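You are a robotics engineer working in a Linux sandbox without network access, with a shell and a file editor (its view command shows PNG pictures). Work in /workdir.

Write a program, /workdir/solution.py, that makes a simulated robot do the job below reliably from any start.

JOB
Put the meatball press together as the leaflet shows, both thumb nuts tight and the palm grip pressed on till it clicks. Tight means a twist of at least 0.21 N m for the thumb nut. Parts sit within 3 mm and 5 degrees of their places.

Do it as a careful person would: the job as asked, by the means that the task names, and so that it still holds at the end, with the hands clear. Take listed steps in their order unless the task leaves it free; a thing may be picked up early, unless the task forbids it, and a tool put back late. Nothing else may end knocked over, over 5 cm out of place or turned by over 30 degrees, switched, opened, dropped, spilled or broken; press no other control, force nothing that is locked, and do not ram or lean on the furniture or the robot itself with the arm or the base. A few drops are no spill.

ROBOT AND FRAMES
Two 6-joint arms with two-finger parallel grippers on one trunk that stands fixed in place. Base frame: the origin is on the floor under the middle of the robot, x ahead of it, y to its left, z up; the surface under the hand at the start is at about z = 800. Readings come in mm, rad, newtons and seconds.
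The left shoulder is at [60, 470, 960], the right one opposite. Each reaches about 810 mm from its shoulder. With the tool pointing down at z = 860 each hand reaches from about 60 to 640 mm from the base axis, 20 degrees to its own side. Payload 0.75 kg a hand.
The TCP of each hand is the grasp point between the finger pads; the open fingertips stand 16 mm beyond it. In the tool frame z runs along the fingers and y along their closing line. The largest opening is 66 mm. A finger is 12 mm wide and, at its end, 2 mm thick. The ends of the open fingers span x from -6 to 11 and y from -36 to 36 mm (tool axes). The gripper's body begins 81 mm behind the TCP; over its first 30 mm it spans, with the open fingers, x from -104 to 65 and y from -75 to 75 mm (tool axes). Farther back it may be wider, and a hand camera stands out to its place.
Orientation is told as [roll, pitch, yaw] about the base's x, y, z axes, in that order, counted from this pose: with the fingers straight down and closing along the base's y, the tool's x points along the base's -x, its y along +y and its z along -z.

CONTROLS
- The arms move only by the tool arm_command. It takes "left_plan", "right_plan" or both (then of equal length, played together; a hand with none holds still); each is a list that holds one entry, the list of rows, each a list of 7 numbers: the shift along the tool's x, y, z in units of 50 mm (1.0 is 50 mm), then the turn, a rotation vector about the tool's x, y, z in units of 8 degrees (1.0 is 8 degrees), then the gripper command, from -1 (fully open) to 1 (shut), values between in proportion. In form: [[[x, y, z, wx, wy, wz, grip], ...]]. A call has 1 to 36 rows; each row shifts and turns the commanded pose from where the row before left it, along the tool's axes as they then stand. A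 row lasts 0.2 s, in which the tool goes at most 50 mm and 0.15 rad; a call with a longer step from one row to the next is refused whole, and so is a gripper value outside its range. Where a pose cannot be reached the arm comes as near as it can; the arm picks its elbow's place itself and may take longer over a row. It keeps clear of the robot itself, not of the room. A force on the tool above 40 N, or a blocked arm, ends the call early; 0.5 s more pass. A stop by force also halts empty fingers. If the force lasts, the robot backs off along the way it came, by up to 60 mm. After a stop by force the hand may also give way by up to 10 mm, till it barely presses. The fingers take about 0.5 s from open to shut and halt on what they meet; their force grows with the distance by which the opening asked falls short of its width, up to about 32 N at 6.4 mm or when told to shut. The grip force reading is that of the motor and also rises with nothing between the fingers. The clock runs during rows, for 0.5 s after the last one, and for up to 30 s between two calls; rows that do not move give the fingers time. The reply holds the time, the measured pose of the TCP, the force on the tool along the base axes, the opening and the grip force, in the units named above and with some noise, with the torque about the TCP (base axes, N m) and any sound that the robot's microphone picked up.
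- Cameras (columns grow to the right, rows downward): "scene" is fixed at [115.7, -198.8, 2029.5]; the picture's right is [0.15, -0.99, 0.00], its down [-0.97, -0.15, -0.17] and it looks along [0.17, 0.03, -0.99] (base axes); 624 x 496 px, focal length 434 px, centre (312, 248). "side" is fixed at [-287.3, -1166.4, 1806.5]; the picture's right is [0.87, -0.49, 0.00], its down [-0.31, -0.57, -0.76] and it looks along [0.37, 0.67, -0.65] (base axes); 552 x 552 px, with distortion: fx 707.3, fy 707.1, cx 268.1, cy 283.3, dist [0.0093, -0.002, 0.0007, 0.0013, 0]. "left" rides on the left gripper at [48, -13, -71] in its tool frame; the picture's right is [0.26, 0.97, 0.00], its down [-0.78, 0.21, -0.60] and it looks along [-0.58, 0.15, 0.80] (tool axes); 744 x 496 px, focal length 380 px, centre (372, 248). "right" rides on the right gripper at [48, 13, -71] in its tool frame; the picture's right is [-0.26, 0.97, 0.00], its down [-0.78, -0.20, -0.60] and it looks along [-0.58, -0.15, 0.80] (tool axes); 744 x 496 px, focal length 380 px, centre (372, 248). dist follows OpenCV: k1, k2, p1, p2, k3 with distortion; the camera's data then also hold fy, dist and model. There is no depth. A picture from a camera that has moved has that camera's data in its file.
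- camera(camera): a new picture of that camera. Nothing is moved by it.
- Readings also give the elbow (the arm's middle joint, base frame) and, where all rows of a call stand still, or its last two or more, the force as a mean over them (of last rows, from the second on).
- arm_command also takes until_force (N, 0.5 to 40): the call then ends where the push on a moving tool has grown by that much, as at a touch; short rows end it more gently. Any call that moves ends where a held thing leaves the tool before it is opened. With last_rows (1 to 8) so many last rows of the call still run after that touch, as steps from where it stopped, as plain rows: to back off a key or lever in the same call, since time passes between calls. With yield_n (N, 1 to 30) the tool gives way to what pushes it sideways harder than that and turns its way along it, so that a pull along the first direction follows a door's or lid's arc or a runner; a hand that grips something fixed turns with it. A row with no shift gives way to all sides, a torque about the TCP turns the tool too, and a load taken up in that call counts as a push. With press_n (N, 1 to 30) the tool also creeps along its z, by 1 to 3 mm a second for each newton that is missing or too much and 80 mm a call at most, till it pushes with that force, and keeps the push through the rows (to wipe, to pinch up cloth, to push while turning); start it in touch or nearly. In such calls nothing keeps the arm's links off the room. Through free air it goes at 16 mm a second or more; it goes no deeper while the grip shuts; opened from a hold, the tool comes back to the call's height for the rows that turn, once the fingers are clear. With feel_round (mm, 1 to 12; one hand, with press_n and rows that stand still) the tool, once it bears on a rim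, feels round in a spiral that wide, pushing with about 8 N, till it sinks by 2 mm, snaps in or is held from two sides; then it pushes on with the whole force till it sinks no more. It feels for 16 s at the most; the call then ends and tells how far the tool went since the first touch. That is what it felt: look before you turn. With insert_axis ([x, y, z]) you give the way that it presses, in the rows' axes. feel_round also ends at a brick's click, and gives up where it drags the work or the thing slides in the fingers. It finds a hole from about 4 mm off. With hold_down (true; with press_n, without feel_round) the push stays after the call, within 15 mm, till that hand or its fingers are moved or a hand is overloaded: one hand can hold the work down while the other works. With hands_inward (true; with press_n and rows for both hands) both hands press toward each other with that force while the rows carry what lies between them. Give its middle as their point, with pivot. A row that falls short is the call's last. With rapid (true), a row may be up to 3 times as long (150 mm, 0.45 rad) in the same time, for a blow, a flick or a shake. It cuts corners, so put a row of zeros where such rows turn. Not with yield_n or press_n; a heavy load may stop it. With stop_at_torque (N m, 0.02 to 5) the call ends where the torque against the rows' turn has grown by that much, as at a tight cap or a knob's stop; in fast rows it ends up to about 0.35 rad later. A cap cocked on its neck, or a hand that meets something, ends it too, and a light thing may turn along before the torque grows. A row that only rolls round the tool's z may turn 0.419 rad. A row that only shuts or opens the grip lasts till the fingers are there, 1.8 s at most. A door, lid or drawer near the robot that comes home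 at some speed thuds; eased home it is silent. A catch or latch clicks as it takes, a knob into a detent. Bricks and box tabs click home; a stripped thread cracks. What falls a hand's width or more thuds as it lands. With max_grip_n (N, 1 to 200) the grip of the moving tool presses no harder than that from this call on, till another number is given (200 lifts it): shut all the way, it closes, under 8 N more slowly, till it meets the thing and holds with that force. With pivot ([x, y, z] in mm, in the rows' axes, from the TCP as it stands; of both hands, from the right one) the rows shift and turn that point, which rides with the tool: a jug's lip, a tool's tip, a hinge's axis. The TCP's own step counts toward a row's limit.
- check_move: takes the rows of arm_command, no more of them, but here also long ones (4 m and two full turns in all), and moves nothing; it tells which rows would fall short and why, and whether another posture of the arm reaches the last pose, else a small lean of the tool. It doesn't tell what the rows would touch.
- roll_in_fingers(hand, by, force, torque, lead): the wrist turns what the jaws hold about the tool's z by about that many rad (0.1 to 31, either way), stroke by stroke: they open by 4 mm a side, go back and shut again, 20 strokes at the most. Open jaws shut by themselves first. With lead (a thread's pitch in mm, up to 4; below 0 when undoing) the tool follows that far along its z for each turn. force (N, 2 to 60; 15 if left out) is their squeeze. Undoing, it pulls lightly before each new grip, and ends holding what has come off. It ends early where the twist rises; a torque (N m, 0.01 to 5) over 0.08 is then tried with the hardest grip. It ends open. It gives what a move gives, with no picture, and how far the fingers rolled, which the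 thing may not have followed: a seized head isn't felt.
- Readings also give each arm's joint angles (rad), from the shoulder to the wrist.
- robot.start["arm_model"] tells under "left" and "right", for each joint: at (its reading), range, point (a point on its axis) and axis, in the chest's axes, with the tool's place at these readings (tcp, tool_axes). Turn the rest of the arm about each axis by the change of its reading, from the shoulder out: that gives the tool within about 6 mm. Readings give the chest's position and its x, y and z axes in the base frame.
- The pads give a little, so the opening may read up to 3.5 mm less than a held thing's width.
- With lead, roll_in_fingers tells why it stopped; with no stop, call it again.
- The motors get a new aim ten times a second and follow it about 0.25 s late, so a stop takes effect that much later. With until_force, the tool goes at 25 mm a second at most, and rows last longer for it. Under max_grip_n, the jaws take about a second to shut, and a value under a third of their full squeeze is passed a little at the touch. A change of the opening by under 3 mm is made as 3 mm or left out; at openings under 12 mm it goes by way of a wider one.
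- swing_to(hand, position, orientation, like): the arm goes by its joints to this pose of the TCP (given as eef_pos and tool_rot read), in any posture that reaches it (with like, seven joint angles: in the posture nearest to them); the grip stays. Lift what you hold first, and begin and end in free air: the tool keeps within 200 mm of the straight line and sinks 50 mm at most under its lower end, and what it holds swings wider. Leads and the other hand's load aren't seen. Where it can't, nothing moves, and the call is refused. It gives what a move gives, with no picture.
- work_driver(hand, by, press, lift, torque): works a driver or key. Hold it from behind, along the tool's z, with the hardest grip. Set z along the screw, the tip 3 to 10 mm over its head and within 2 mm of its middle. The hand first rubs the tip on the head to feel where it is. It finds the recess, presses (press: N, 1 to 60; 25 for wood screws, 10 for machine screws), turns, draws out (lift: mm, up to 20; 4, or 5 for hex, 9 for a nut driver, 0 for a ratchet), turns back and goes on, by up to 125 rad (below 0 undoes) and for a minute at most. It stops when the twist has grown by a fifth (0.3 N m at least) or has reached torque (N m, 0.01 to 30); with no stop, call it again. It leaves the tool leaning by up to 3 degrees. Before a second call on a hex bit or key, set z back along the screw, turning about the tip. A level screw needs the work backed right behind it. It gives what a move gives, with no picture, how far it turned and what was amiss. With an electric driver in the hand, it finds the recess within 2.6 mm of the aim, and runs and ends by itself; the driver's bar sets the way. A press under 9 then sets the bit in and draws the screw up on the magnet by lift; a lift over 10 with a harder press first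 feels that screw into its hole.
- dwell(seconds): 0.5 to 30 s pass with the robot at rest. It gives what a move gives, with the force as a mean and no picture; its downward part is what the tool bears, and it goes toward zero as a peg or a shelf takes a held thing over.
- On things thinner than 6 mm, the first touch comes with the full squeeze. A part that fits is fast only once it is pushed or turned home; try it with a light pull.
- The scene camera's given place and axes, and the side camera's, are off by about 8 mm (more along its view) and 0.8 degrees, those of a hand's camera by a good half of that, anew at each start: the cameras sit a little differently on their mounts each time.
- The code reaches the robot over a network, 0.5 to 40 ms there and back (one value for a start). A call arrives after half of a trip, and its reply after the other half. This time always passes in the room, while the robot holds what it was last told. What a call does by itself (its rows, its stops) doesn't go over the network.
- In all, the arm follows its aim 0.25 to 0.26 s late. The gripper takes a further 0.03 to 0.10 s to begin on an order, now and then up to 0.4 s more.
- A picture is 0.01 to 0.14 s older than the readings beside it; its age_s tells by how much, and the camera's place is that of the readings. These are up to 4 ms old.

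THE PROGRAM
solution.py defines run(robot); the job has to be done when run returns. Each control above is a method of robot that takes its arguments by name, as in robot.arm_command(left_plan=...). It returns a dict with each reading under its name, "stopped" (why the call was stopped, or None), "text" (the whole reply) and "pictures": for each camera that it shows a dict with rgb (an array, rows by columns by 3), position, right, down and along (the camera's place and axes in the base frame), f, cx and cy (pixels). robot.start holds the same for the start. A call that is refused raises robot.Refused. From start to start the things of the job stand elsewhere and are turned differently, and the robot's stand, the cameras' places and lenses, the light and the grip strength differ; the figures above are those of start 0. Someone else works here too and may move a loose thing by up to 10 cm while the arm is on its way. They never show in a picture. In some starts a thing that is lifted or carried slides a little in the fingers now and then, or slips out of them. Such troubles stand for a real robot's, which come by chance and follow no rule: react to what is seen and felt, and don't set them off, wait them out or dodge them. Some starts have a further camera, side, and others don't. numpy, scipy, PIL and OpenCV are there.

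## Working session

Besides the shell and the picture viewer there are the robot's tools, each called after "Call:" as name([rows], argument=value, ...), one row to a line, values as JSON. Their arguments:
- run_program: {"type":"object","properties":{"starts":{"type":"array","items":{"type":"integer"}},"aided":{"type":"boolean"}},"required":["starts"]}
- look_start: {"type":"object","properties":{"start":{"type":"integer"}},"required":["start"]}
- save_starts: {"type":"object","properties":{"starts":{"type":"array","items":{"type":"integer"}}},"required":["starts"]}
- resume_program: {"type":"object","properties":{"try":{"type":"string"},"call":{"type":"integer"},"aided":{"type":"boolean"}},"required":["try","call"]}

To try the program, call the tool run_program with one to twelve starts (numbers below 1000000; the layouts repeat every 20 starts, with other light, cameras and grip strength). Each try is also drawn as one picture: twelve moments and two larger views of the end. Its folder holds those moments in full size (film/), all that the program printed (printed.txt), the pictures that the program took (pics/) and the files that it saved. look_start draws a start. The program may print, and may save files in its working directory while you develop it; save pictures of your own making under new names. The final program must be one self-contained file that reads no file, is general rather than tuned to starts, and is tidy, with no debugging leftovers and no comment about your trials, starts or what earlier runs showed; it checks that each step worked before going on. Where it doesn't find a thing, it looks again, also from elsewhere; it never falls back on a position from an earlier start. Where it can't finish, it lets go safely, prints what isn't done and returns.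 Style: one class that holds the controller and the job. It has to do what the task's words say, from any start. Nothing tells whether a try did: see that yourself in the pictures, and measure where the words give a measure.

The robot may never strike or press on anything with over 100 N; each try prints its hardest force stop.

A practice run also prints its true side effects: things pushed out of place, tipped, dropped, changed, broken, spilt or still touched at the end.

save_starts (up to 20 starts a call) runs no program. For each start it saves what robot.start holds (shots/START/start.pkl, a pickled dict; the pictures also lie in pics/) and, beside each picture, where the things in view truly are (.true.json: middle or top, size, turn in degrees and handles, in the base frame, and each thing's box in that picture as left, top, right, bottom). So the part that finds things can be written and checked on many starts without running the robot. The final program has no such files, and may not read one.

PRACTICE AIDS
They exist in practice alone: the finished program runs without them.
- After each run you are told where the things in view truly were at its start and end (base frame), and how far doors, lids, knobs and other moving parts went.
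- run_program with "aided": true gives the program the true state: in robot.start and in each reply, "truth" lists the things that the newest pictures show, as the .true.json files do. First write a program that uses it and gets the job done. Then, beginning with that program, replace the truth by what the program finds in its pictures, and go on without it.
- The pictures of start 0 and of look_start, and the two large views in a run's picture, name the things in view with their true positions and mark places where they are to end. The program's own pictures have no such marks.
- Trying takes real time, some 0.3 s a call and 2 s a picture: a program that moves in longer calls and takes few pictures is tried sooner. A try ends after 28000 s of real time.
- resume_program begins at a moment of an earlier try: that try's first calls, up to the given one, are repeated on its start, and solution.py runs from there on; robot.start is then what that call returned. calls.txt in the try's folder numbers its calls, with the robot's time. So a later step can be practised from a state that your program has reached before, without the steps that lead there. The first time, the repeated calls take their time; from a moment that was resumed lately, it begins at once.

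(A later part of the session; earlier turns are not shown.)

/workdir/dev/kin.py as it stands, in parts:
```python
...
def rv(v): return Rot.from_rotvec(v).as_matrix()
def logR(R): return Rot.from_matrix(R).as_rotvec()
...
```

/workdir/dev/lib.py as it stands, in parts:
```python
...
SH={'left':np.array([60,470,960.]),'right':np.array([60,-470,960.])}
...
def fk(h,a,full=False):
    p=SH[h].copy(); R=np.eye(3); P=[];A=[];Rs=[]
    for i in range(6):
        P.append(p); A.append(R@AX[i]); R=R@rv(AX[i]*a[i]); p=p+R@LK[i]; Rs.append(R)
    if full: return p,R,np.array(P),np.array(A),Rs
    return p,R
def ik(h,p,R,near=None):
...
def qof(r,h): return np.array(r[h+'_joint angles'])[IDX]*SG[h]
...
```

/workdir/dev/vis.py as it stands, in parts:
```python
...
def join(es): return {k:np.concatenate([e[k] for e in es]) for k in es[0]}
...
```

View /workdir/v/a.png

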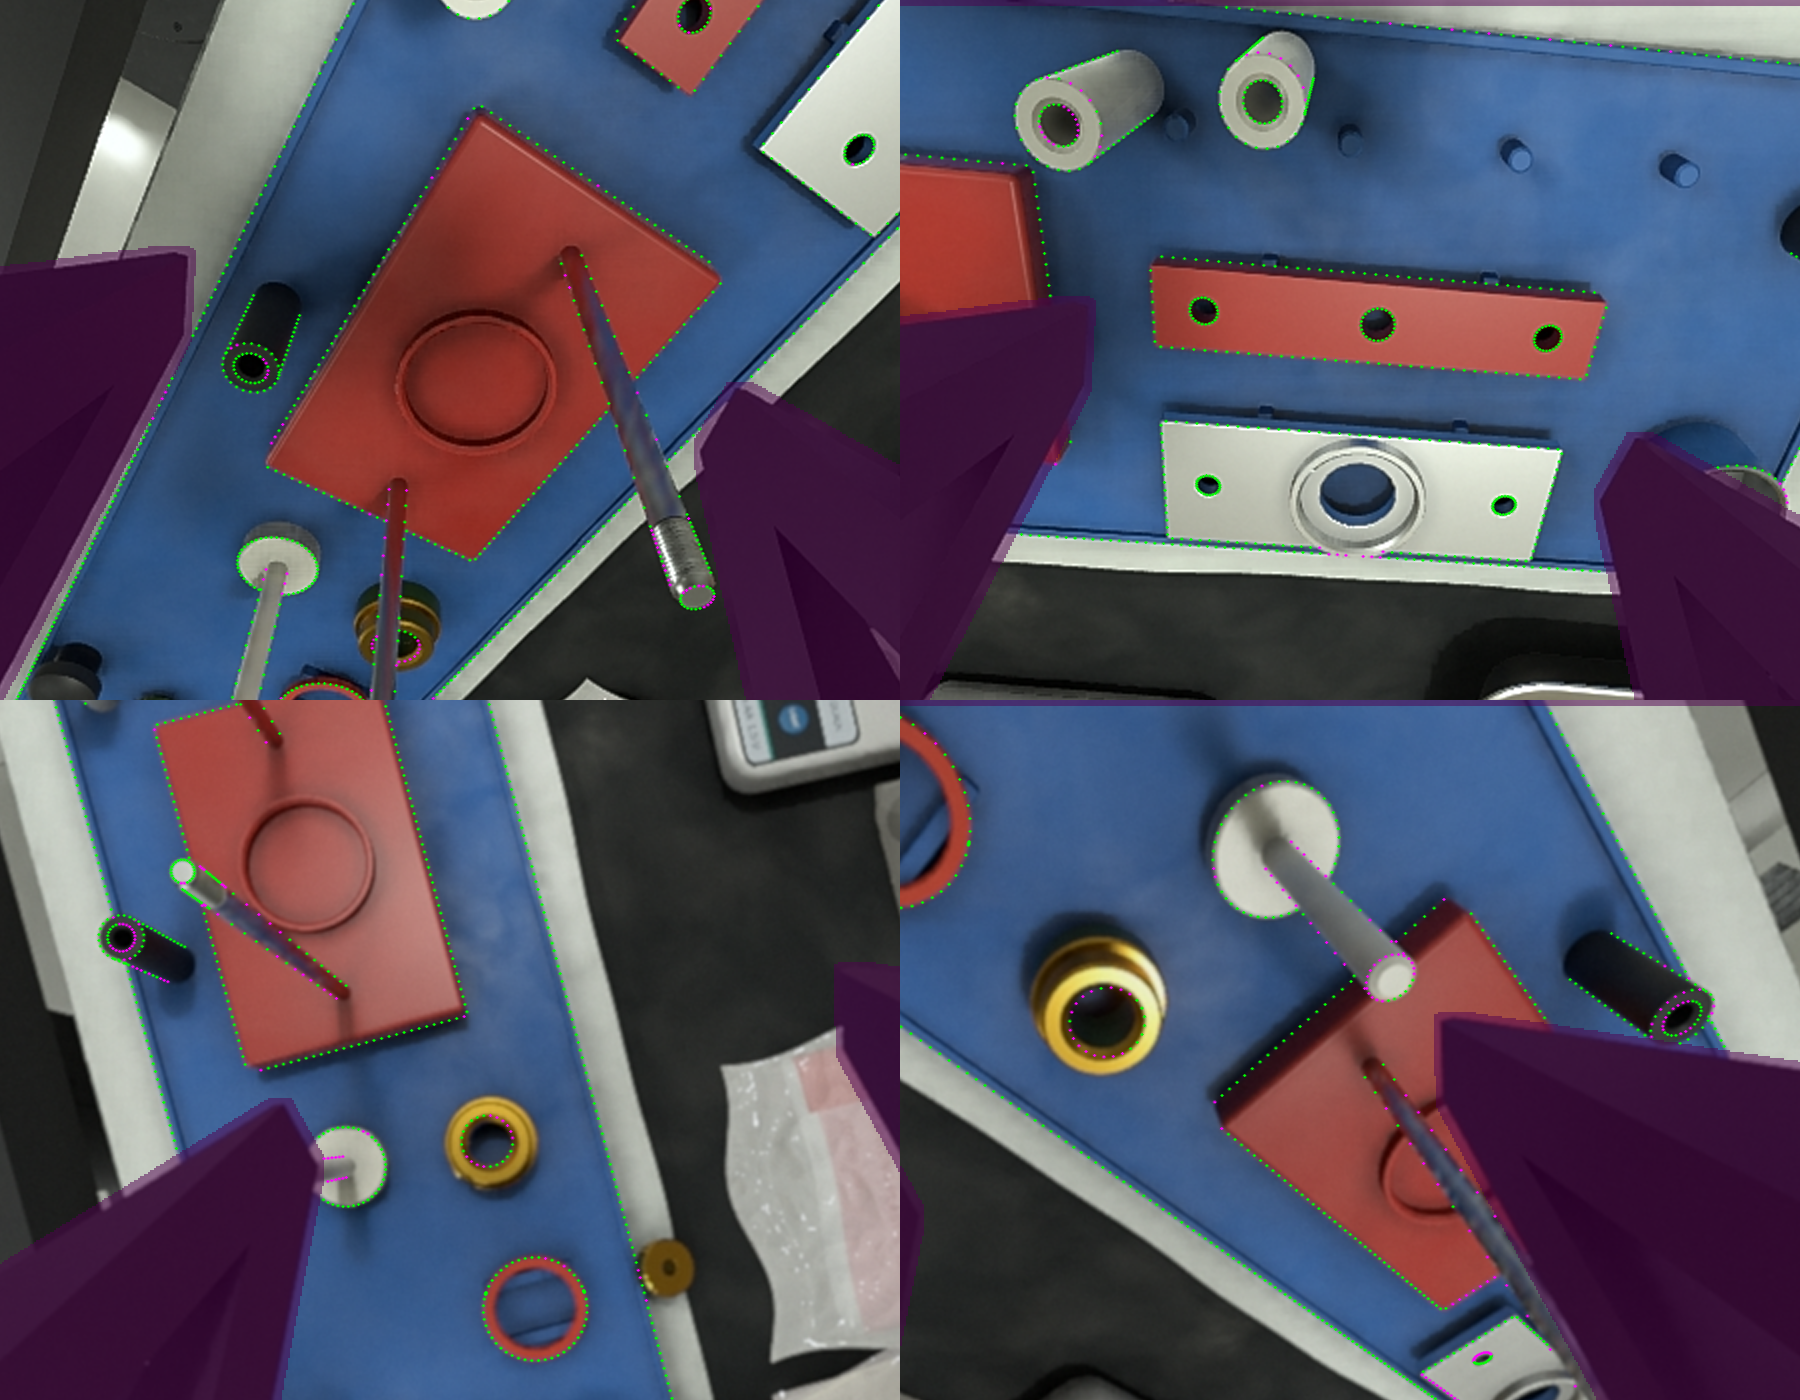

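```bash
cd /workdir/dev; cat > kfit.py <<'EOF'
from lib import *
import sys
from scipy.optimize import least_squares
np.set_printoptions(precision=2,suppress=True,linewidth=220,floatmode='fixed',sign=' ')
CAMP={'left':np.array([48,-12.7,-71.3]),'right':np.array([48,12.7,-71.1])}
def camR(h):
    s=1 if h=='left' else -1
    return Rot.from_matrix(np.array([[.256*s,.9667,0],[-.776,.205*s,-.5965],[-.5765,.1528*s,.8027]]).T).as_matrix()
MASS=[0,.7926,.3222,.4148,.1154,.4216+.1726]
COM=np.array([[0,0,0],[20.7,0,226.5],[0,0,105.7],[0,6.8,51.3],[-10.5,0,46.7],[-24,0,4.]])
def gravity(h,a):
    p,R,P,A,Rs=fk(h,a,True); t=np.zeros(6)
    for k in range(6):
        c=P[k]+Rs[k]@COM[k]
        t[:k+1]+=(np.cross(c-P[:k+1],[0,0,-9.81*MASS[k]])*A[:k+1]).sum(1)/1000
    return t
def load(run):
    log=pickle.load(open(f'../runs/{run}/log.pkl','rb')); res=pickle.load(open(f'../runs/{run}/poses2.pkl','rb'))
    for r in res:
        h=r['h']; Rt=r['R0']@camR(h).T; pt=r['c0']-Rt@CAMP[h]
        r['q']=qof(r['last'],h); r['tau']=gravity(h,r['q'])
        mv=[x for x in log[:r['i']] if x[0]=='move' and x[1][0]==h]
        r['qc']=ik(h,mv[-1][1][1],mv[-1][1][2],r['q']); r['dq']=r['q']-qof(mv[-2][2],h)
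    return res
if __name__=='__main__':
  res=load(sys.argv[1])
  for h in SH:
    rs=[r for r in res if r['h']==h]
    def model(x,r,mode):
        dq=x[:6]+x[12:18]*r['tau']
        if mode>=1: dq=dq+x[18:24]*np.tanh(r['tau']/.02)
        if mode>=2: dq=dq+x[24:30]*np.sign(r['dq'])
        p,R=fk(h,r['q']+dq); return p+R@(CAMP[h]+x[6:9]),R@rv(x[9:12])@camR(h)
    def err(x,r,mode):
        c,R=model(x,r,mode); return np.r_[r['c']-c,logR(r['R']@R.T)]
    for mode in range(3):
        L=[np.linalg.inv(np.linalg.cholesky(r['C']*.3+np.diag([.5]*3+[.001]*3)**2)) for r in rs]
        sig=np.r_[[.05]*6,[5]*3,[.02]*3,[.05]*18]
        s=least_squares(lambda x:np.r_[np.concatenate([l@err(x,r,mode) for l,r in zip(L,rs)]),x/sig],np.zeros(30),loss='soft_l1',x_scale=sig)
        x=s.x; E=np.array([err(x,r,mode) for r in rs]); E[:,3:]*=1000
        print(h,mode,'cost',round(s.cost),'rms',np.sqrt((E**2).mean(0)),'\n off',x[:6]*1e3,'cam',x[6:9],x[9:12]*1e3,'\n flex',x[12:18]*1e3,'play',x[18:24]*1e3,'dir',x[24:]*1e3)
    for r,e in zip(rs,E):
        p,R=fk(h,r['q']); Rt=r['R']@camR(h).T@rv(-x[9:12]); pt=r['c']-Rt@(CAMP[h]+x[6:9]); 
        print(r['q'],'tau',r['tau'][1:],'dq',(ik(h,pt,Rt,r['q'])-r['q'])*1e3,'e',e.round(1)[:3])
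EOF
python3 kfit.py 005_start8
```

```text
left 0 cost 122 rms [ 0.94  0.99  0.69  2.04  2.08  1.53] 
 off [ -3.40 -12.51  -3.14  -8.87 -20.94  29.77] cam [ 0.13 -1.92  7.69] [ 3.59  3.16  5.66] 
 flex [ 0.00  0.75  3.29  3.83 -5.07 -8.96] play [ 0.00  0.00  0.00  0.00  0.00  0.00] dir [ 0.00  0.00  0.00  0.00  0.00  0.00]
left 1 cost 119 rms [ 0.96  0.99  0.68  1.99  2.01  1.54] 
 off [ -3.58  -6.20  -0.81  -8.89 -21.43  29.65] cam [ 0.10 -1.85  7.73] [ 3.44  3.14  5.60] 
 flex [  0.00   0.74   2.81  -2.86  -5.25 -10.91] play [-0.00 -6.20 -0.81  1.29  0.67  0.44] dir [ 0.00  0.00  0.00  0.00  0.00  0.00]
left 2 cost 117 rms [ 0.95  0.97  0.66  1.99  1.94  1.54] 
 off [ -3.54  -6.37  -0.26  -8.97 -21.35  29.76] cam [ 0.14 -1.85  7.73] [ 3.21  3.20  5.61] 
 flex [ -0.00   0.83   2.50  -2.68  -6.65 -12.52] play [ 0.00 -6.37 -0.26  1.22  0.69  0.57] dir [ 0.04 -0.55 -0.57  0.08 -0.55 -0.11]
[-1.40  0.27  1.34  0.48  1.04 -2.62] tau [ 6.26  3.67 -0.39  0.20 -0.09] dq [ -4.67  -6.47   8.79  -5.02 -19.86  25.06] e [ 0.10 -0.30 -0.60]
[-1.03  0.28  1.30  0.01  1.60  0.20] tau [ 6.20  3.57 -0.01  0.12  0.00] dq [ -4.86  -7.14  10.86  -8.43 -24.86  29.32] e [-0.20 -0.40 -1.00]
[-1.31  0.04  1.70  0.19  1.32 -1.92] tau [ 4.69  3.42 -0.28  0.02 -0.02] dq [ -5.28  -9.20   6.98 -11.20 -20.83  27.52] e [-0.80 -0.30  0.60]
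[-1.04 -0.17  1.81  0.01  1.31  0.16] tau [ 3.70  3.72 -0.01  0.28  0.00] dq [ -6.23  -6.16   4.27  -6.90 -19.19  25.38] e [-0.20 -0.90  0.30]
[-0.52  0.09  1.69 -0.01  1.41 -0.84] tau [ 4.99  3.44 -0.12  0.07  0.00] dq [  3.26 -18.03  19.88 -11.25 -29.28  37.88] e [-0.60  3.10 -0.00]
[-0.87 -0.01  1.71 -0.01  1.48 -0.73] tau [ 4.45  3.50 -0.11  0.08  0.00] dq [ -3.10  -9.22  10.44  -9.75 -23.27  29.72] e [-0.10  0.40 -0.60]
[-1.17  0.11  1.47 -0.03  1.44 -1.81] tau [ 5.18  3.50 -0.14  0.06 -0.01] dq [ -4.35 -10.30  12.24 -11.60 -24.15  29.39] e [-0.60 -0.00 -0.40]
[-0.85 -0.77  2.41 -0.36  0.82 -1.22] tau [ 0.45  3.92  0.01  0.45 -0.09] dq [-12.89 -15.31   7.15   3.75 -20.14  14.05] e [-1.40 -0.00  0.60]
[-0.86 -0.53  2.31  0.06  1.30 -0.98] tau [ 1.33  3.51 -0.18  0.13 -0.00] dq [ -5.06 -15.38   8.44 -11.54 -16.31  29.15] e [-1.10  0.40  0.80]
[-1.35  0.33  1.06 -0.02  1.70 -1.22] tau [ 6.41  3.49 -0.15  0.10 -0.01] dq [ -4.12  -8.33  11.13  -9.03 -24.91  28.29] e [-0.10 -0.20 -0.60]
[-1.02  0.03  1.68 -0.02  1.48 -0.79] tau [ 4.68  3.49 -0.11  0.08  0.00] dq [ -0.95  -9.20   8.27 -11.57 -22.25  31.06] e [ 0.60  0.30  0.20]
[-0.95  0.14  1.47 -0.08  1.61 -0.65] tau [ 5.34  3.51 -0.06  0.07 -0.00] dq [ -2.73  -9.46  13.16  -9.70 -25.06  31.88] e [ 0.10  0.50 -1.10]
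[-1.61  0.07  1.57  0.86  1.51  0.49] tau [ 4.98  3.59 -0.49  0.07  0.09] dq [-10.35   2.38  -8.01  -8.55  -5.74  29.62] e [-2.80 -2.20  1.10]
[-0.90 -0.36  2.08 -0.01  1.45 -0.76] tau [ 2.32  3.50 -0.12  0.09  0.00] dq [ -5.57 -12.95  10.01 -11.76 -20.26  29.87] e [-1.10  0.30  0.00]
[-1.35 -0.13  1.65  0.27  1.58 -1.78] tau [ 3.67  3.45 -0.34  0.01 -0.01] dq [ -5.99  -9.32   4.33 -10.72 -16.53  26.44] e [-0.90 -0.40  1.00]
[-0.86 -0.26  1.80 -0.07  1.67 -0.08] tau [ 3.00  3.54  0.01  0.10 -0.01] dq [ -5.01  -9.31   7.74 -10.01 -22.37  27.47] e [-0.40 -0.50 -0.10]
[-0.65  0.03  1.46 -0.07  1.44  1.16] tau [ 4.82  3.65  0.14  0.22  0.02] dq [ -4.47 -10.59  11.06  -8.35 -23.25  29.71] e [-0.40 -0.20 -0.10]
[-0.48  0.12  1.25 -0.22  1.73 -1.19] tau [ 5.17  3.47 -0.00  0.10 -0.02] dq [  0.76 -23.49  29.25  -9.71 -31.98  38.16] e [-2.20  2.90 -0.40]
[-0.87 -0.13  1.59  0.02  1.72 -0.63] tau [ 3.76  3.52 -0.12  0.10  0.01] dq [ -4.07 -10.63  10.21  -9.32 -21.88  29.52] e [-0.30  0.30 -0.30]
[-0.90 -0.62  2.37 -0.25  1.09 -0.57] tau [ 1.06  3.72  0.03  0.32 -0.05] dq [-13.38 -12.53   4.70  -2.79 -18.94  17.89] e [-1.40 -0.70  1.10]
[-0.62 -0.21  1.93 -0.52  0.90 -1.36] tau [ 3.48  3.78  0.11  0.32 -0.07] dq [ -2.45 -15.17  16.52  -8.26 -27.35  33.28] e [-0.60  1.10 -0.60]
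[-1.18  0.09  1.49  0.03  1.20 -1.23] tau [ 5.28  3.75 -0.18  0.30 -0.05] dq [ -3.79  -7.75   7.84  -7.74 -22.15  27.89] e [ 0.30 -0.30 -0.10]
[-1.23  0.24  1.11  0.07  1.58 -1.12] tau [ 5.96  3.57 -0.20  0.22 -0.02] dq [ -4.75  -8.49   7.78  -7.92 -22.23  29.29] e [-0.30 -0.10  0.40]
[-1.02  0.07  1.55 -0.25  1.28 -0.58] tau [ 5.15  3.73  0.05  0.28 -0.05] dq [ -3.55  -7.09   7.40  -7.84 -22.60  29.24] e [ 0.20 -0.30 -0.10]
[-0.92 -0.19  2.02  0.18  1.10 -0.32] tau [ 3.45  3.63 -0.17  0.28  0.01] dq [ -5.71  -7.28   4.59  -7.31 -16.97  26.77] e [-0.10 -0.50  0.40]
[-0.87  0.18  1.34 -0.68  1.45 -0.50] tau [ 5.77  3.69  0.34  0.20 -0.09] dq [ -2.15 -10.47  15.25  -9.16 -29.13  37.08] e [ 0.50  0.40 -1.10]
[-1.03  0.22  1.19 -0.08  1.94 -0.40] tau [ 5.71  3.40 -0.03 -0.00  0.00] dq [ -2.99  -9.77  14.91 -10.82 -26.91  28.98] e [-0.00  0.10 -1.30]
[-1.04  0.44  0.92  0.08  1.47  0.80] tau [ 7.14  3.69  0.02  0.32  0.04] dq [ -5.43  -8.63  10.52  -6.87 -24.91  29.31] e [-0.60 -0.50  0.30]
[-0.42 -0.30  2.11 -0.18  1.25  1.10] tau [ 2.66  3.48  0.20  0.13 -0.00] dq [ -4.59 -13.24   8.84  -9.19 -19.70  29.18] e [-0.80 -0.10  0.40]
[-0.99  0.56  0.91  0.52  1.57  1.21] tau [ 7.63  3.55 -0.25  0.12  0.04] dq [ -6.79 -11.55  19.81  -4.91 -24.34  21.35] e [-1.80  0.30 -0.50]
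right 0 cost 142 rms [ 1.94  0.97  1.02  1.89  5.05  1.44] 
 off [ -1.07  10.53  -4.25 -17.17  14.78  44.97] cam [-0.12 -1.79 10.56] [ 3.52  2.23  7.02] 
 flex [ 0.00 -0.52 -0.03 -9.65 -3.25 -9.58] play [ 0.00  0.00  0.00  0.00  0.00  0.00] dir [ 0.00  0.00  0.00  0.00  0.00  0.00]
right 1 cost 140 rms [ 1.94  0.97  1.02  1.92  5.03  1.41] 
 off [ -1.10   5.29  -2.07 -17.17  15.48  44.98] cam [-0.11 -1.78 10.69] [ 3.47  2.26  7.01] 
 flex [ -0.00  -0.53  -0.18  -8.11   0.70 -23.78] play [ 0.00  5.29 -2.07 -0.21 -0.97  0.71] dir [ 0.00  0.00  0.00  0.00  0.00  0.00]
right 2 cost 138 rms [ 1.93  0.96  1.02  1.94  5.00  1.32] 
 off [ -0.99   5.24  -1.85 -17.23  15.37  44.99] cam [-0.11 -1.81 10.63] [ 3.50  2.26  7.04] 
 flex [ -0.00  -0.50  -0.27  -8.32  -1.85 -21.21] play [-0.00  5.24 -1.85 -0.16 -0.69  0.80] dir [-0.21 -0.11 -0.16 -0.11 -0.37 -0.64]
[ 0.79  0.09  1.85 -0.76  1.10 -1.70] tau [ 4.82  3.30  0.28 -0.01  0.01] dq [  3.96  10.59 -10.98 -25.02  24.96  49.08] e [-0.30  1.70  1.60]
[ 0.57  0.09  1.39  0.44  1.18  2.02] tau [ 5.27  3.71 -0.19  0.26  0.03] dq [  3.38  13.03 -13.26 -17.89  15.59  51.21] e [ 0.40  2.10  0.50]
[ 0.67 -0.22  1.76 -0.10  1.75  0.29] tau [ 3.14  3.49  0.08  0.05 -0.02] dq [  3.71   9.93  -4.16 -18.91  12.11  49.66] e [-0.40  1.20 -0.50]
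[ 0.53 -0.16  1.85 -0.01  1.40 -0.29] tau [ 3.62  3.61 -0.06  0.19 -0.00] dq [  4.08   4.31  -0.37 -17.54  11.00  51.05] e [-1.40  0.80 -0.20]
[ 0.70  0.16  1.56  0.15  1.36 -0.42] tau [ 5.54  3.59 -0.18  0.17  0.02] dq [  0.51   7.06  -8.44 -19.11  18.92  49.37] e [-0.10  0.20  1.30]
[ 0.75 -0.13  1.92 -0.41  1.09 -1.80] tau [ 3.72  3.51  0.10  0.13 -0.02] dq [ -0.59  10.41  -5.82 -19.06  15.62  47.32] e [ 0.10  0.30 -0.20]
[ 0.79  0.40  0.94  0.04  1.63 -1.08] tau [ 6.81  3.55 -0.18  0.20 -0.02] dq [ -1.05  15.34 -21.51 -14.96  25.85  44.09] e [ 0.60  0.90  1.10]
[ 0.84 -0.41  1.98 -0.03  1.61 -0.01] tau [ 2.09  3.57 -0.01  0.12 -0.00] dq [  0.82   8.50  -0.24 -17.81  11.10  49.20] e [-0.50  0.10 -1.20]
[ 0.70 -0.35  1.88  0.20  1.43 -0.36] tau [ 2.56  3.71 -0.21  0.26  0.02] dq [  0.76   9.28  -1.36 -15.89  11.02  46.85] e [-0.20  0.30 -1.00]
[ 0.72 -0.08  1.85 -0.02  1.37 -0.01] tau [ 4.06  3.53 -0.02  0.15 -0.00] dq [ -1.48   8.28  -4.68 -16.10  13.39  45.01] e [ 0.10  0.20 -0.00]
[ 1.12 -0.30  1.74 -0.04  1.68  1.32] tau [ 2.63  3.48  0.14  0.06  0.00] dq [ -1.79   5.94   0.43 -18.16  11.35  41.76] e [-0.30 -0.80 -0.60]
[ 0.95  0.02  1.65 -0.02  1.40  0.53] tau [ 4.76  3.61  0.05  0.18  0.00] dq [ 21.89 -18.15  34.34 -36.49 -11.06  69.12] e [-8.30 -1.90 -2.90]
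[ 1.16  0.30  1.19  0.00  1.66  1.38] tau [ 6.22  3.47  0.11  0.03 -0.00] dq [ -1.92   7.60  -4.91 -18.80  16.30  43.23] e [ 0.30 -0.30 -0.00]
[ 0.85 -0.00  1.75  0.00  1.42 -0.25] tau [ 4.51  3.52 -0.06  0.13  0.00] dq [ -2.96   9.15  -6.04 -16.30  16.85  45.56] e [ 0.50 -0.40  0.20]
[ 0.88 -0.10  1.89 -0.03  1.34  0.61] tau [ 3.90  3.49  0.07  0.13 -0.00] dq [ -7.11   3.51  -0.24 -12.62  12.69  37.57] e [ 0.10 -1.70  0.40]
[ 1.13  0.02  1.47 -0.13  1.36  2.46] tau [ 4.64  3.54  0.15  0.11  0.04] dq [ -3.38  12.30  -9.75 -17.42  16.34  40.78] e [ 1.10  0.60 -0.10]
[ 1.11  0.32  1.24  0.44  1.28  0.78] tau [ 6.60  3.76 -0.20  0.29  0.07] dq [ -1.90   7.47  -6.68 -16.50  17.10  47.04] e [ 0.60 -0.20  0.40]
[ 1.05 -0.04  1.70  0.06  1.62  1.40] tau [ 4.14  3.37  0.07 -0.06 -0.02] dq [ -4.25   3.78  -0.09 -17.32  14.23  41.67] e [ 0.40 -1.50  0.30]
[ 0.92  0.29  1.08  0.07  1.74 -0.01] tau [ 6.23  3.55 -0.07  0.18  0.01] dq [  0.17   7.42  -6.29 -17.11  16.45  45.24] e [-0.30  0.00  0.50]
[ 1.04  0.39  0.81  0.06  1.99  1.27] tau [ 6.45  3.24  0.06  0.02 -0.00] dq [  1.36  12.79 -12.69 -20.51  19.74  44.66] e [-0.30  1.00 -0.30]
[ 0.85 -0.03  1.66 -0.05  1.27 -0.48] tau [ 4.55  3.74 -0.06  0.30 -0.02] dq [ -3.17   8.41  -5.56 -15.30  16.03  42.41] e [ 0.50 -0.60  0.20]
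[ 0.66 -0.07  1.67 -0.12  1.66 -0.81] tau [ 4.06  3.47 -0.05  0.03  0.00] dq [  1.75   8.90  -5.39 -17.38  14.73  47.79] e [-0.30  0.60  0.10]
[ 1.24  0.07  1.54 -0.07  1.16  1.80] tau [ 5.11  3.67  0.15  0.23  0.05] dq [ -2.29   5.43  -1.85 -17.52  12.77  41.92] e [ 0.10 -0.60  0.20]
[ 0.93 -0.24  1.71 -0.05  1.73  0.74] tau [ 3.03  3.50  0.10  0.08 -0.01] dq [ -1.66   8.15  -0.82 -17.89  10.54  43.73] e [ 0.10 -0.30 -0.90]
[ 0.97  0.16  1.60 -0.12  1.60  0.56] tau [ 5.31  3.36  0.13 -0.02 -0.03] dq [ -3.76   8.13  -5.82 -17.46  17.47  44.02] e [ 0.70 -0.30  0.30]
[ 1.09 -0.14  1.59  0.13  1.62  1.24] tau [ 3.68  3.53  0.01  0.10  0.02] dq [ -2.14   6.00  -0.52 -18.13  12.31  43.68] e [ 0.00 -0.80 -0.40]
[ 1.19  0.38  1.25 -0.83  1.37 -2.29] tau [ 6.62  3.47  0.42  0.00  0.06] dq [ -2.16   9.05  -9.29 -19.82  14.67  40.65] e [ 0.70  0.50  0.50]
[ 0.73  0.56  0.88 -0.05  1.74 -0.11] tau [ 7.59  3.54 -0.01  0.12 -0.01] dq [  2.13  16.19 -31.88 -18.53  34.66  46.66] e [-0.20  1.70  3.40]
[ 0.76  0.15  1.20  0.04  1.83 -0.21] tau [ 5.40  3.49 -0.08  0.12  0.01] dq [ 14.11 -10.75  18.43 -26.24  -0.89  56.95] e [-5.90  0.80 -0.00]
[ 1.18  0.33  1.23 -0.55  1.33  2.85] tau [ 6.39  3.50  0.37  0.05  0.08] dq [ -3.34  11.62 -10.12 -19.43  16.09  40.26] e [ 1.30  0.50 -0.60]
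```

```bash
cd /workdir/dev; cat > kfit2.py <<'EOF'
from kfit import *
res=load(sys.argv[1])
NAMES=dict(off=(6,.05),cam=(3,6),camr=(3,.02),flex=(6,.01),base=(3,5),baser=(3,.02),link=(4,3),gain=(6,.02),play=(6,.01),dirn=(6,.005),xflex=(2,.02),sin=(12,.01))
def unpack(x,use):
    o={k:np.zeros(n) for k,(n,s) in NAMES.items()}; i=0
    for k in use: n,s=NAMES[k]; o[k]=x[i:i+n]*s; i+=n
    return o
def model(o,r):
    h=r['h']; q=r['q']
    a=q+o['off']+o['flex']*r['tau']+o['gain']*(q-[0,0,1.5,0,1.5,0])+o['play']*np.tanh(r['tau']/.03)+o['dirn']*np.sign(r['dq'])+o['sin'][:6]*np.sin(q)+o['sin'][6:]*np.cos(q)
    L=LK.copy(); L[1,2]+=o['link'][0]; L[2,2]+=o['link'][1]; L[1,0]+=o['link'][2]; L[2,0]+=o['link'][3]
    p=SH[h]+o['base']; R=rv(o['baser'])
    for i in range(6): R=R@rv(AX[i]*a[i]); p=p+R@L[i]
    return p+R@(CAMP[h]+o['cam']),R@rv(o['camr'])@camR(h)
for h in SH:
    rs=[r for r in res if r['h']==h]
    L=[np.linalg.inv(np.linalg.cholesky(r['C']*.3+np.diag([.1]*3+[.0003]*3)**2)) for r in rs]
    b=['off','cam','camr']
    for use in (b,b+['flex'],b+['base'],b+['base','baser'],b+['link'],b+['gain'],b+['sin'],b+['base','flex'],b+['base','flex','gain'],b+['base','baser','flex','link','gain'],b+['base','baser','flex','link','gain','play','dirn']):
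        def err(x,r):
            c,R=model(unpack(x,use),r); return np.r_[r['c']-c,logR(r['R']@R.T)]
        s=least_squares(lambda x:np.r_[np.concatenate([l@err(x,r) for l,r in zip(L,rs)]),x],np.zeros(sum(NAMES[k][0] for k in use)),loss='cauchy',f_scale=2)
        E=np.array([err(s.x,r) for r in rs]); E[:,3:]*=1000; o=unpack(s.x,use)
        print(h,use[3:],'cost',round(s.cost),'med',np.median(abs(E),0)); 
        print('     ',' '.join(f"{k} {(o[k]*(1e3 if NAMES[k][1]<1 else 1)).round(1).tolist()}" for k in use))
EOF
python3 kfit2.py 005_start8
```

```text
left [] cost 490 med [ 0.43  0.39  0.63  0.95  1.73  1.11]
      off [-3.2, -8.8, 9.3, -9.9, -22.3, 30.0] cam [0.1, -2.0, 7.5] camr [3.6, 3.1, 5.5]
left ['flex'] cost 437 med [ 0.27  0.27  0.44  1.18  1.13  0.95]
      off [-3.8, -12.8, -3.7, -8.9, -19.2, 29.5] cam [-0.2, -2.0, 8.1] camr [3.4, 1.3, 5.5] flex [0.0, 0.7, 3.4, 13.0, -6.7, -0.4]
left ['base'] cost 230 med [ 0.19  0.18  0.24  0.98  0.80  0.79]
      off [4.0, 0.0, -3.3, -9.4, -19.4, 36.6] cam [-0.7, -1.1, 7.8] camr [3.7, 3.9, 6.0] base [-5.0, 0.4, -0.3]
left ['base', 'baser'] cost 228 med [ 0.19  0.17  0.23  0.86  0.68  0.82]
      off [3.6, 1.7, -3.6, -9.5, -19.4, 36.7] cam [-0.8, -1.1, 7.9] camr [3.5, 4.0, 6.0] base [-5.1, 0.4, -0.4] baser [-1.3, -0.8, 0.6]
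left ['link'] cost 426 med [ 0.48  0.45  0.40  1.10  1.35  1.15]
      off [-3.3, -1.1, -2.5, -9.8, -19.0, 30.2] cam [0.1, -2.0, 7.3] camr [3.1, 3.0, 5.5] link [0.4, -2.6, 0.1, 1.6]
left ['gain'] cost 438 med [ 0.41  0.36  0.45  1.43  1.08  0.75]
      off [-4.8, -9.6, 8.5, -10.1, -21.8, 30.3] cam [0.2, -1.9, 8.0] camr [2.8, 2.6, 5.5] gain [-1.5, 6.7, 1.8, -5.0, -0.5, 0.1]
left ['sin'] cost 409 med [ 0.42  0.31  0.43  1.16  0.75  0.89]
      off [-2.7, -6.4, 5.0, 1.8, -7.4, 29.8] cam [0.0, -1.9, 8.0] camr [3.6, 3.3, 5.5] sin [0.6, 6.5, 3.8, -6.8, -13.9, 0.6, -1.0, -3.2, -1.8, -11.1, -4.6, -0.3]
left ['base', 'flex'] cost 223 med [ 0.19  0.18  0.28  0.93  0.83  0.79]
      off [3.6, -2.2, -10.7, -9.4, -19.1, 36.2] cam [-0.7, -1.2, 7.9] camr [3.4, 3.9, 6.0] base [-4.6, 0.3, -0.4] flex [-0.0, 0.2, 2.3, -0.1, -0.9, 3.5]
left ['base', 'flex', 'gain'] cost 217 med [ 0.19  0.17  0.30  0.88  0.81  0.55]
      off [2.3, -4.6, -8.1, -9.6, -19.9, 36.2] cam [-0.7, -1.2, 7.8] camr [3.3, 4.0, 6.0] base [-4.8, 0.6, -0.2] flex [-0.0, 1.0, 1.5, -1.5, -1.1, 0.5] gain [-1.2, -4.1, 0.6, -0.6, 0.3, 0.2]
left ['base', 'baser', 'flex', 'link', 'gain'] cost 209 med [ 0.18  0.14  0.33  0.99  0.68  0.59]
      off [2.2, 0.9, -17.1, -9.0, -19.6, 36.4] cam [-0.8, -1.2, 8.3] camr [3.1, 3.9, 6.0] base [-5.0, 0.5, 0.8] baser [-2.3, -0.5, 0.3] flex [0.0, 0.2, 3.9, 1.6, -0.8, 2.9] link [-0.4, -0.1, 0.1, 0.2] gain [-1.2, 1.6, 1.6, -0.1, 0.6, 0.1]
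left ['base', 'baser', 'flex', 'link', 'gain', 'play', 'dirn'] cost 197 med [ 0.15  0.11  0.32  0.70  0.57  0.60]
      off [2.3, -0.9, -15.1, -9.1, -18.5, 36.6] cam [-0.8, -1.2, 8.3] camr [3.0, 4.4, 6.1] base [-4.7, 0.2, 1.0] baser [-2.4, -0.6, 0.4] flex [0.0, 0.7, 3.3, -1.2, 1.2, -3.6] link [-0.5, -0.5, 0.1, 0.5] gain [-1.0, -0.1, 2.6, -2.2, 1.5, 0.6] play [-0.0, -0.0, -0.6, -0.2, -1.1, 0.5] dirn [0.4, -0.3, -0.5, 0.1, -0.3, -0.2]
right [] cost 464 med [ 0.33  0.66  0.43  1.08  1.23  1.36]
      off [-1.1, 6.6, -5.6, -17.3, 17.5, 45.3] cam [-0.6, -1.8, 11.4] camr [2.8, 1.9, 7.1]
right ['flex'] cost 375 med [ 0.41  0.63  0.36  1.37  1.58  0.92]
      off [-1.7, 14.5, 6.9, -16.9, 12.3, 44.4] cam [0.2, -1.9, 9.9] camr [3.4, 2.3, 7.1] flex [0.0, -1.0, -3.1, -12.4, 3.5, 0.8]
right ['base'] cost 331 med [ 0.35  0.30  0.26  0.91  1.39  0.92]
      off [1.7, -3.7, 9.6, -16.9, 13.2, 47.1] cam [0.2, -1.8, 11.8] camr [2.5, 1.8, 7.4] base [3.5, 2.1, 1.2]
right ['base', 'baser'] cost 270 med [ 0.34  0.22  0.35  1.09  0.90  0.71]
      off [1.6, -2.6, 11.4, -12.1, 12.9, 47.5] cam [0.3, -1.8, 11.5] camr [1.7, 2.2, 7.4] base [5.0, 1.6, 0.9] baser [-1.7, -6.4, 0.3]
right ['link'] cost 404 med [ 0.36  0.80  0.53  1.14  1.07  1.20]
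      off [-0.6, 0.9, 6.3, -17.6, 12.0, 45.6] cam [-0.5, -1.9, 13.3] camr [2.6, 2.0, 7.2] link [0.8, 1.9, 0.1, -2.7]
right ['gain'] cost 386 med [ 0.31  0.67  0.37  1.20  1.59  1.06]
      off [1.0, 10.0, -4.7, -17.0, 13.9, 44.9] cam [0.1, -1.9, 10.1] camr [2.7, 1.3, 7.2] gain [-2.8, -6.0, 0.2, 6.4, 1.9, -0.9]
right ['sin'] cost 369 med [ 0.23  0.56  0.33  1.04  1.40  0.89]
      off [28.2, 17.3, -1.3, -14.9, 20.7, 44.0] cam [-0.0, -2.0, 10.8] camr [2.8, 1.8, 7.2] sin [-27.7, -5.9, -4.3, 5.4, -5.8, -2.0, -13.5, -9.1, -0.8, -2.0, -0.5, 2.2]
right ['base', 'flex'] cost 311 med [ 0.36  0.24  0.23  0.92  1.35  0.89]
      off [2.1, -4.2, 23.4, -16.9, 13.6, 47.7] cam [0.4, -1.7, 10.4] camr [2.9, 2.1, 7.4] base [3.8, 2.2, -0.2] flex [0.0, 0.1, -3.9, -6.0, -3.4, -2.4]
right ['base', 'flex', 'gain'] cost 300 med [ 0.39  0.24  0.26  0.82  1.34  0.67]
      off [-0.1, 11.3, 9.7, -17.3, 15.3, 47.1] cam [0.4, -1.8, 11.0] camr [2.5, 2.8, 7.4] base [3.7, 2.5, 0.1] flex [-0.0, -3.5, -0.1, -9.6, -9.1, 7.7] gain [1.8, 18.6, -2.2, -3.6, -3.7, -0.4]
right ['base', 'baser', 'flex', 'link', 'gain'] cost 243 med [ 0.32  0.17  0.27  0.84  1.05  0.47]
      off [1.6, 15.7, 10.9, -12.3, 11.4, 47.3] cam [0.6, -1.9, 11.3] camr [1.9, 3.2, 7.5] base [4.9, 1.6, -0.0] baser [-2.6, -5.6, 0.3] flex [0.0, -4.1, 0.4, -11.8, -7.0, 1.9] link [-0.1, -0.2, 0.0, -1.4] gain [-0.3, 21.8, -1.3, -5.8, -4.6, -0.3]
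right ['base', 'baser', 'flex', 'link', 'gain', 'play', 'dirn'] cost 230 med [ 0.37  0.23  0.24  0.69  1.11  0.46]
      off [2.5, 4.9, 20.3, -12.4, 12.7, 48.2] cam [0.5, -1.8, 10.0] camr [1.5, 2.4, 7.5] base [5.0, 1.3, -0.5] baser [-3.4, -5.3, 0.4] flex [-0.0, -1.6, -3.2, -11.1, -4.8, 5.6] link [0.2, -0.3, -0.1, -0.0] gain [-0.3, 4.7, -1.9, -3.2, 0.6, -0.1] play [0.0, 0.2, 0.8, 0.4, -0.3, -0.5] dirn [-0.3, 0.6, 0.3, -0.1, -0.4, -0.5]
```

```bash
cd /workdir; ls; ls dev runs; cat solution.py; cat dev/kin.py dev/lib.py
```

```text
dev
pics
runs
shots
solution.py
start0
v
dev:
__pycache__
an1.py
ba.py
cal1.py
exp_cal.py
kfit.py
kfit2.py
kin.py
lib.py
ov.py
shapes.py
sheet.py
vis.py

runs:
002_start3
003_start8
004_start8
005_start8
import sys
sys.path.insert(0,'/workdir/dev')
from exp_cal import run
import numpy as np
from scipy.spatial.transform import Rotation as Rot
R0=np.diag([-1.,1,-1])
def rpy2R(r): return Rot.from_euler('xyz',r).as_matrix()@R0
def R2rpy(R): return Rot.from_matrix(R@R0).as_euler('xyz')
def rv(v): return Rot.from_rotvec(v).as_matrix()
def logR(R): return Rot.from_matrix(R).as_rotvec()
IDX=[0,1,3,4,5,6]
class Chain:
    def __init__(s,m,chest=(0,0,960.)):
        c=np.array(chest)
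        s.at=np.array(m['at'])[IDX]; s.pt=np.array(m['point'])[IDX]+c
        a=np.array(m['axis'])[IDX]; s.ax=a/np.linalg.norm(a,axis=1)[:,None]
        s.tcp=np.array(m['tcp'])+c; s.R=Rot.from_matrix(np.array(m['tool_axes']).T).as_matrix()
        s.rng=np.array(m['range'])[IDX]
    def fk(s,q,full=False):
        R=np.eye(3); t=np.zeros(3); P=[];A=[];Ts=[]
        for i in range(6):
            P.append(R@s.pt[i]+t); A.append(R@s.ax[i])
            r=rv(s.ax[i]*(q[i]-s.at[i])); t=R@(s.pt[i]-r@s.pt[i])+t; R=R@r; Ts.append((R,t))
        p=R@s.tcp+t
        if full: return p,R@s.R,np.array(P),np.array(A),Ts
        return p,R@s.R
    def jac(s,q):
        p,R,P,A,_=s.fk(q,True)
        return np.vstack([np.cross(A,p-P).T,A.T])
    def ik(s,p,R,q):
        q=np.array(q,float)
        for _ in range(40):
            p1,R1=s.fk(q); e=np.r_[p-p1,logR(R@R1.T)]
            if np.abs(e[:3]).max()<1e-3 and np.abs(e[3:]).max()<1e-5: break
            d=np.linalg.solve(s.jac(q),e); q+=d*min(1,0.4/np.abs(d).max())
        return q
import pickle, time
from kin import *
SH={'left':np.array([60,470,960.]),'right':np.array([60,-470,960.])}
SG={'left':np.array([-1,1,1,-1,1,-1.]),'right':np.ones(6)}
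LO=np.array([-3.054,-1.815,.035,-3.054,-1.8326,-3.054]); HI=np.array([3.054,1.2217,3.1067,3.054,2.199,3.054])
AX=np.eye(3)[[2,1,1,2,1,2]]
LK=np.array([[0,0,0],[59.55,0,300],[0,0,200],[0,0,100],[0,0,104.74],[0,0,95.]])
TINY=rv([0,.0008,-.0008])
def fk(h,a,full=False):
    p=SH[h].copy(); R=np.eye(3); P=[];A=[];Rs=[]
    for i in range(6):
        P.append(p); A.append(R@AX[i]); R=R@rv(AX[i]*a[i]); p=p+R@LK[i]; Rs.append(R)
    if full: return p,R,np.array(P),np.array(A),Rs
    return p,R
def ik(h,p,R,near=None):
    w=p-R[:,2]*199.74-SH[h]; az=np.arctan2(w[1],w[0]); r=np.hypot(w[0],w[1]); z=w[2]
    a,b=305.85,300.; d=np.hypot(r,z)
    if d>a+b-2 or d<60: return None
    A=np.arctan2(r,z)-np.arccos((a*a+d*d-b*b)/(2*a*d)); E=np.arccos((d*d-a*a-b*b)/(2*a*b))
    o=np.arctan2(59.55,300); a2=A-o; a3=E+o
    e=Rot.from_matrix((rv([0,0,az])@rv([0,a2+a3,0])).T@R).as_euler('ZYZ')
    c=[np.r_[az,a2,a3,e],np.r_[az,a2,a3,e[0]-np.pi*np.sign(e[0]),-e[1],e[2]-np.pi*np.sign(e[2])]]
    if near is None: return c[0]
    return min(c,key=lambda x:np.abs(x-near).sum())
def pose(yaw,tilt,roll=0):
    return Rot.from_euler('ZY',[yaw,-tilt],degrees=True).as_matrix()@R0@rv([0,0,np.radians(roll)])
def azim(h,p): return np.degrees(np.arctan2(p[1]-SH[h][1],p[0]-SH[h][0]))
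def qof(r,h): return np.array(r[h+'_joint angles'])[IDX]*SG[h]
class Bot:
    def __init__(s,robot):
        s.r=robot; s.last=robot.start; s.log=[('start',None,robot.start)]
        s.pc={h:np.array(s.last[h+'_eef_pos'])+[0,0,7] for h in SH}; s.Rc={h:R0.copy() for h in SH}
        s.g={h:-1. for h in SH}
    def q(s,h): return qof(s.last,h)
    def p(s,h): return np.array(s.last[h+'_eef_pos'])
    def R(s,h): return rpy2R(s.last[h+'_tool_rot'])
    def send(s,h,poses,grips=None,tag='',**k):
        rows=[]; p,R=s.pc[h],s.Rc[h]
        for i,(p1,R1) in enumerate(poses):
            if grips is not None: s.g[h]=grips[i]
            rows.append([float(x) for x in np.r_[R.T@(p1-p)/50,logR(R.T@R1)/np.radians(8),s.g[h]]]); p,R=p1,R1
        for i in range(0,len(rows),36):
            r=s.r.arm_command(**{h+'_plan':[rows[i:i+36]]},**k); s.last=r
            s.pc[h],s.Rc[h]=poses[min(i+35,len(rows)-1)]
            s.log.append(('move',(h,s.pc[h].copy(),s.Rc[h].copy(),tag),r))
            if r['stopped']: print('STOPPED',tag,r['stopped']); break
        return r
    def go(s,h,p,R=None,v=35,w=0.12,hold=1,tag='',**k):
        p=np.array(p,float); p0,Ra=s.pc[h],s.Rc[h]
        if R is None: R=Ra
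        d=logR(Ra.T@R); n=int(max(1,np.ceil(np.linalg.norm(p-p0)/v),np.ceil(np.linalg.norm(d)/w)))
        return s.send(h,[(p0+(p-p0)*t,Ra@rv(d*t)) for t in np.r_[np.arange(1,n+1)/n,[1]*hold]],tag=tag,**k)
    def goq(s,h,q,v=35,w=0.12,hold=1,tag='',**k):
        q0=ik(h,s.pc[h],s.Rc[h],s.q(h)); n=1
        if q0 is None: q0=s.q(h)
        while True:
            P=[fk(h,q0+(q-q0)*t) for t in np.arange(n+1)/n]
            if all(np.linalg.norm(a[0]-b[0])<=v and np.linalg.norm(logR(a[1].T@b[1]))<=w for a,b in zip(P,P[1:])): break
            n+=1
        return s.send(h,P[1:]+[P[-1]]*hold,tag=tag,**k)
    def grip(s,h,g,n=1,**k):
        return s.send(h,[(s.pc[h],s.Rc[h])]*n,[g]*n,**k)
    def pic(s,c,tag=''):
        r=s.r.camera(camera=c); s.log.append(('pic',(c,tag,s.last),r)); return r['pictures'][c]
    def show(s,h,tag=''):
        r=s.last; print(tag,r['time'],r[h+'_eef_pos'],r[h+'_tool_rot'],'F',r[h+'_force'],'M',r[h+'_moment'],'w',r[h+'_grip_width'],r[h+'_grip_force'],r['stopped'])
    def save(s): pickle.dump(s.log,open('log.pkl','wb'))
```

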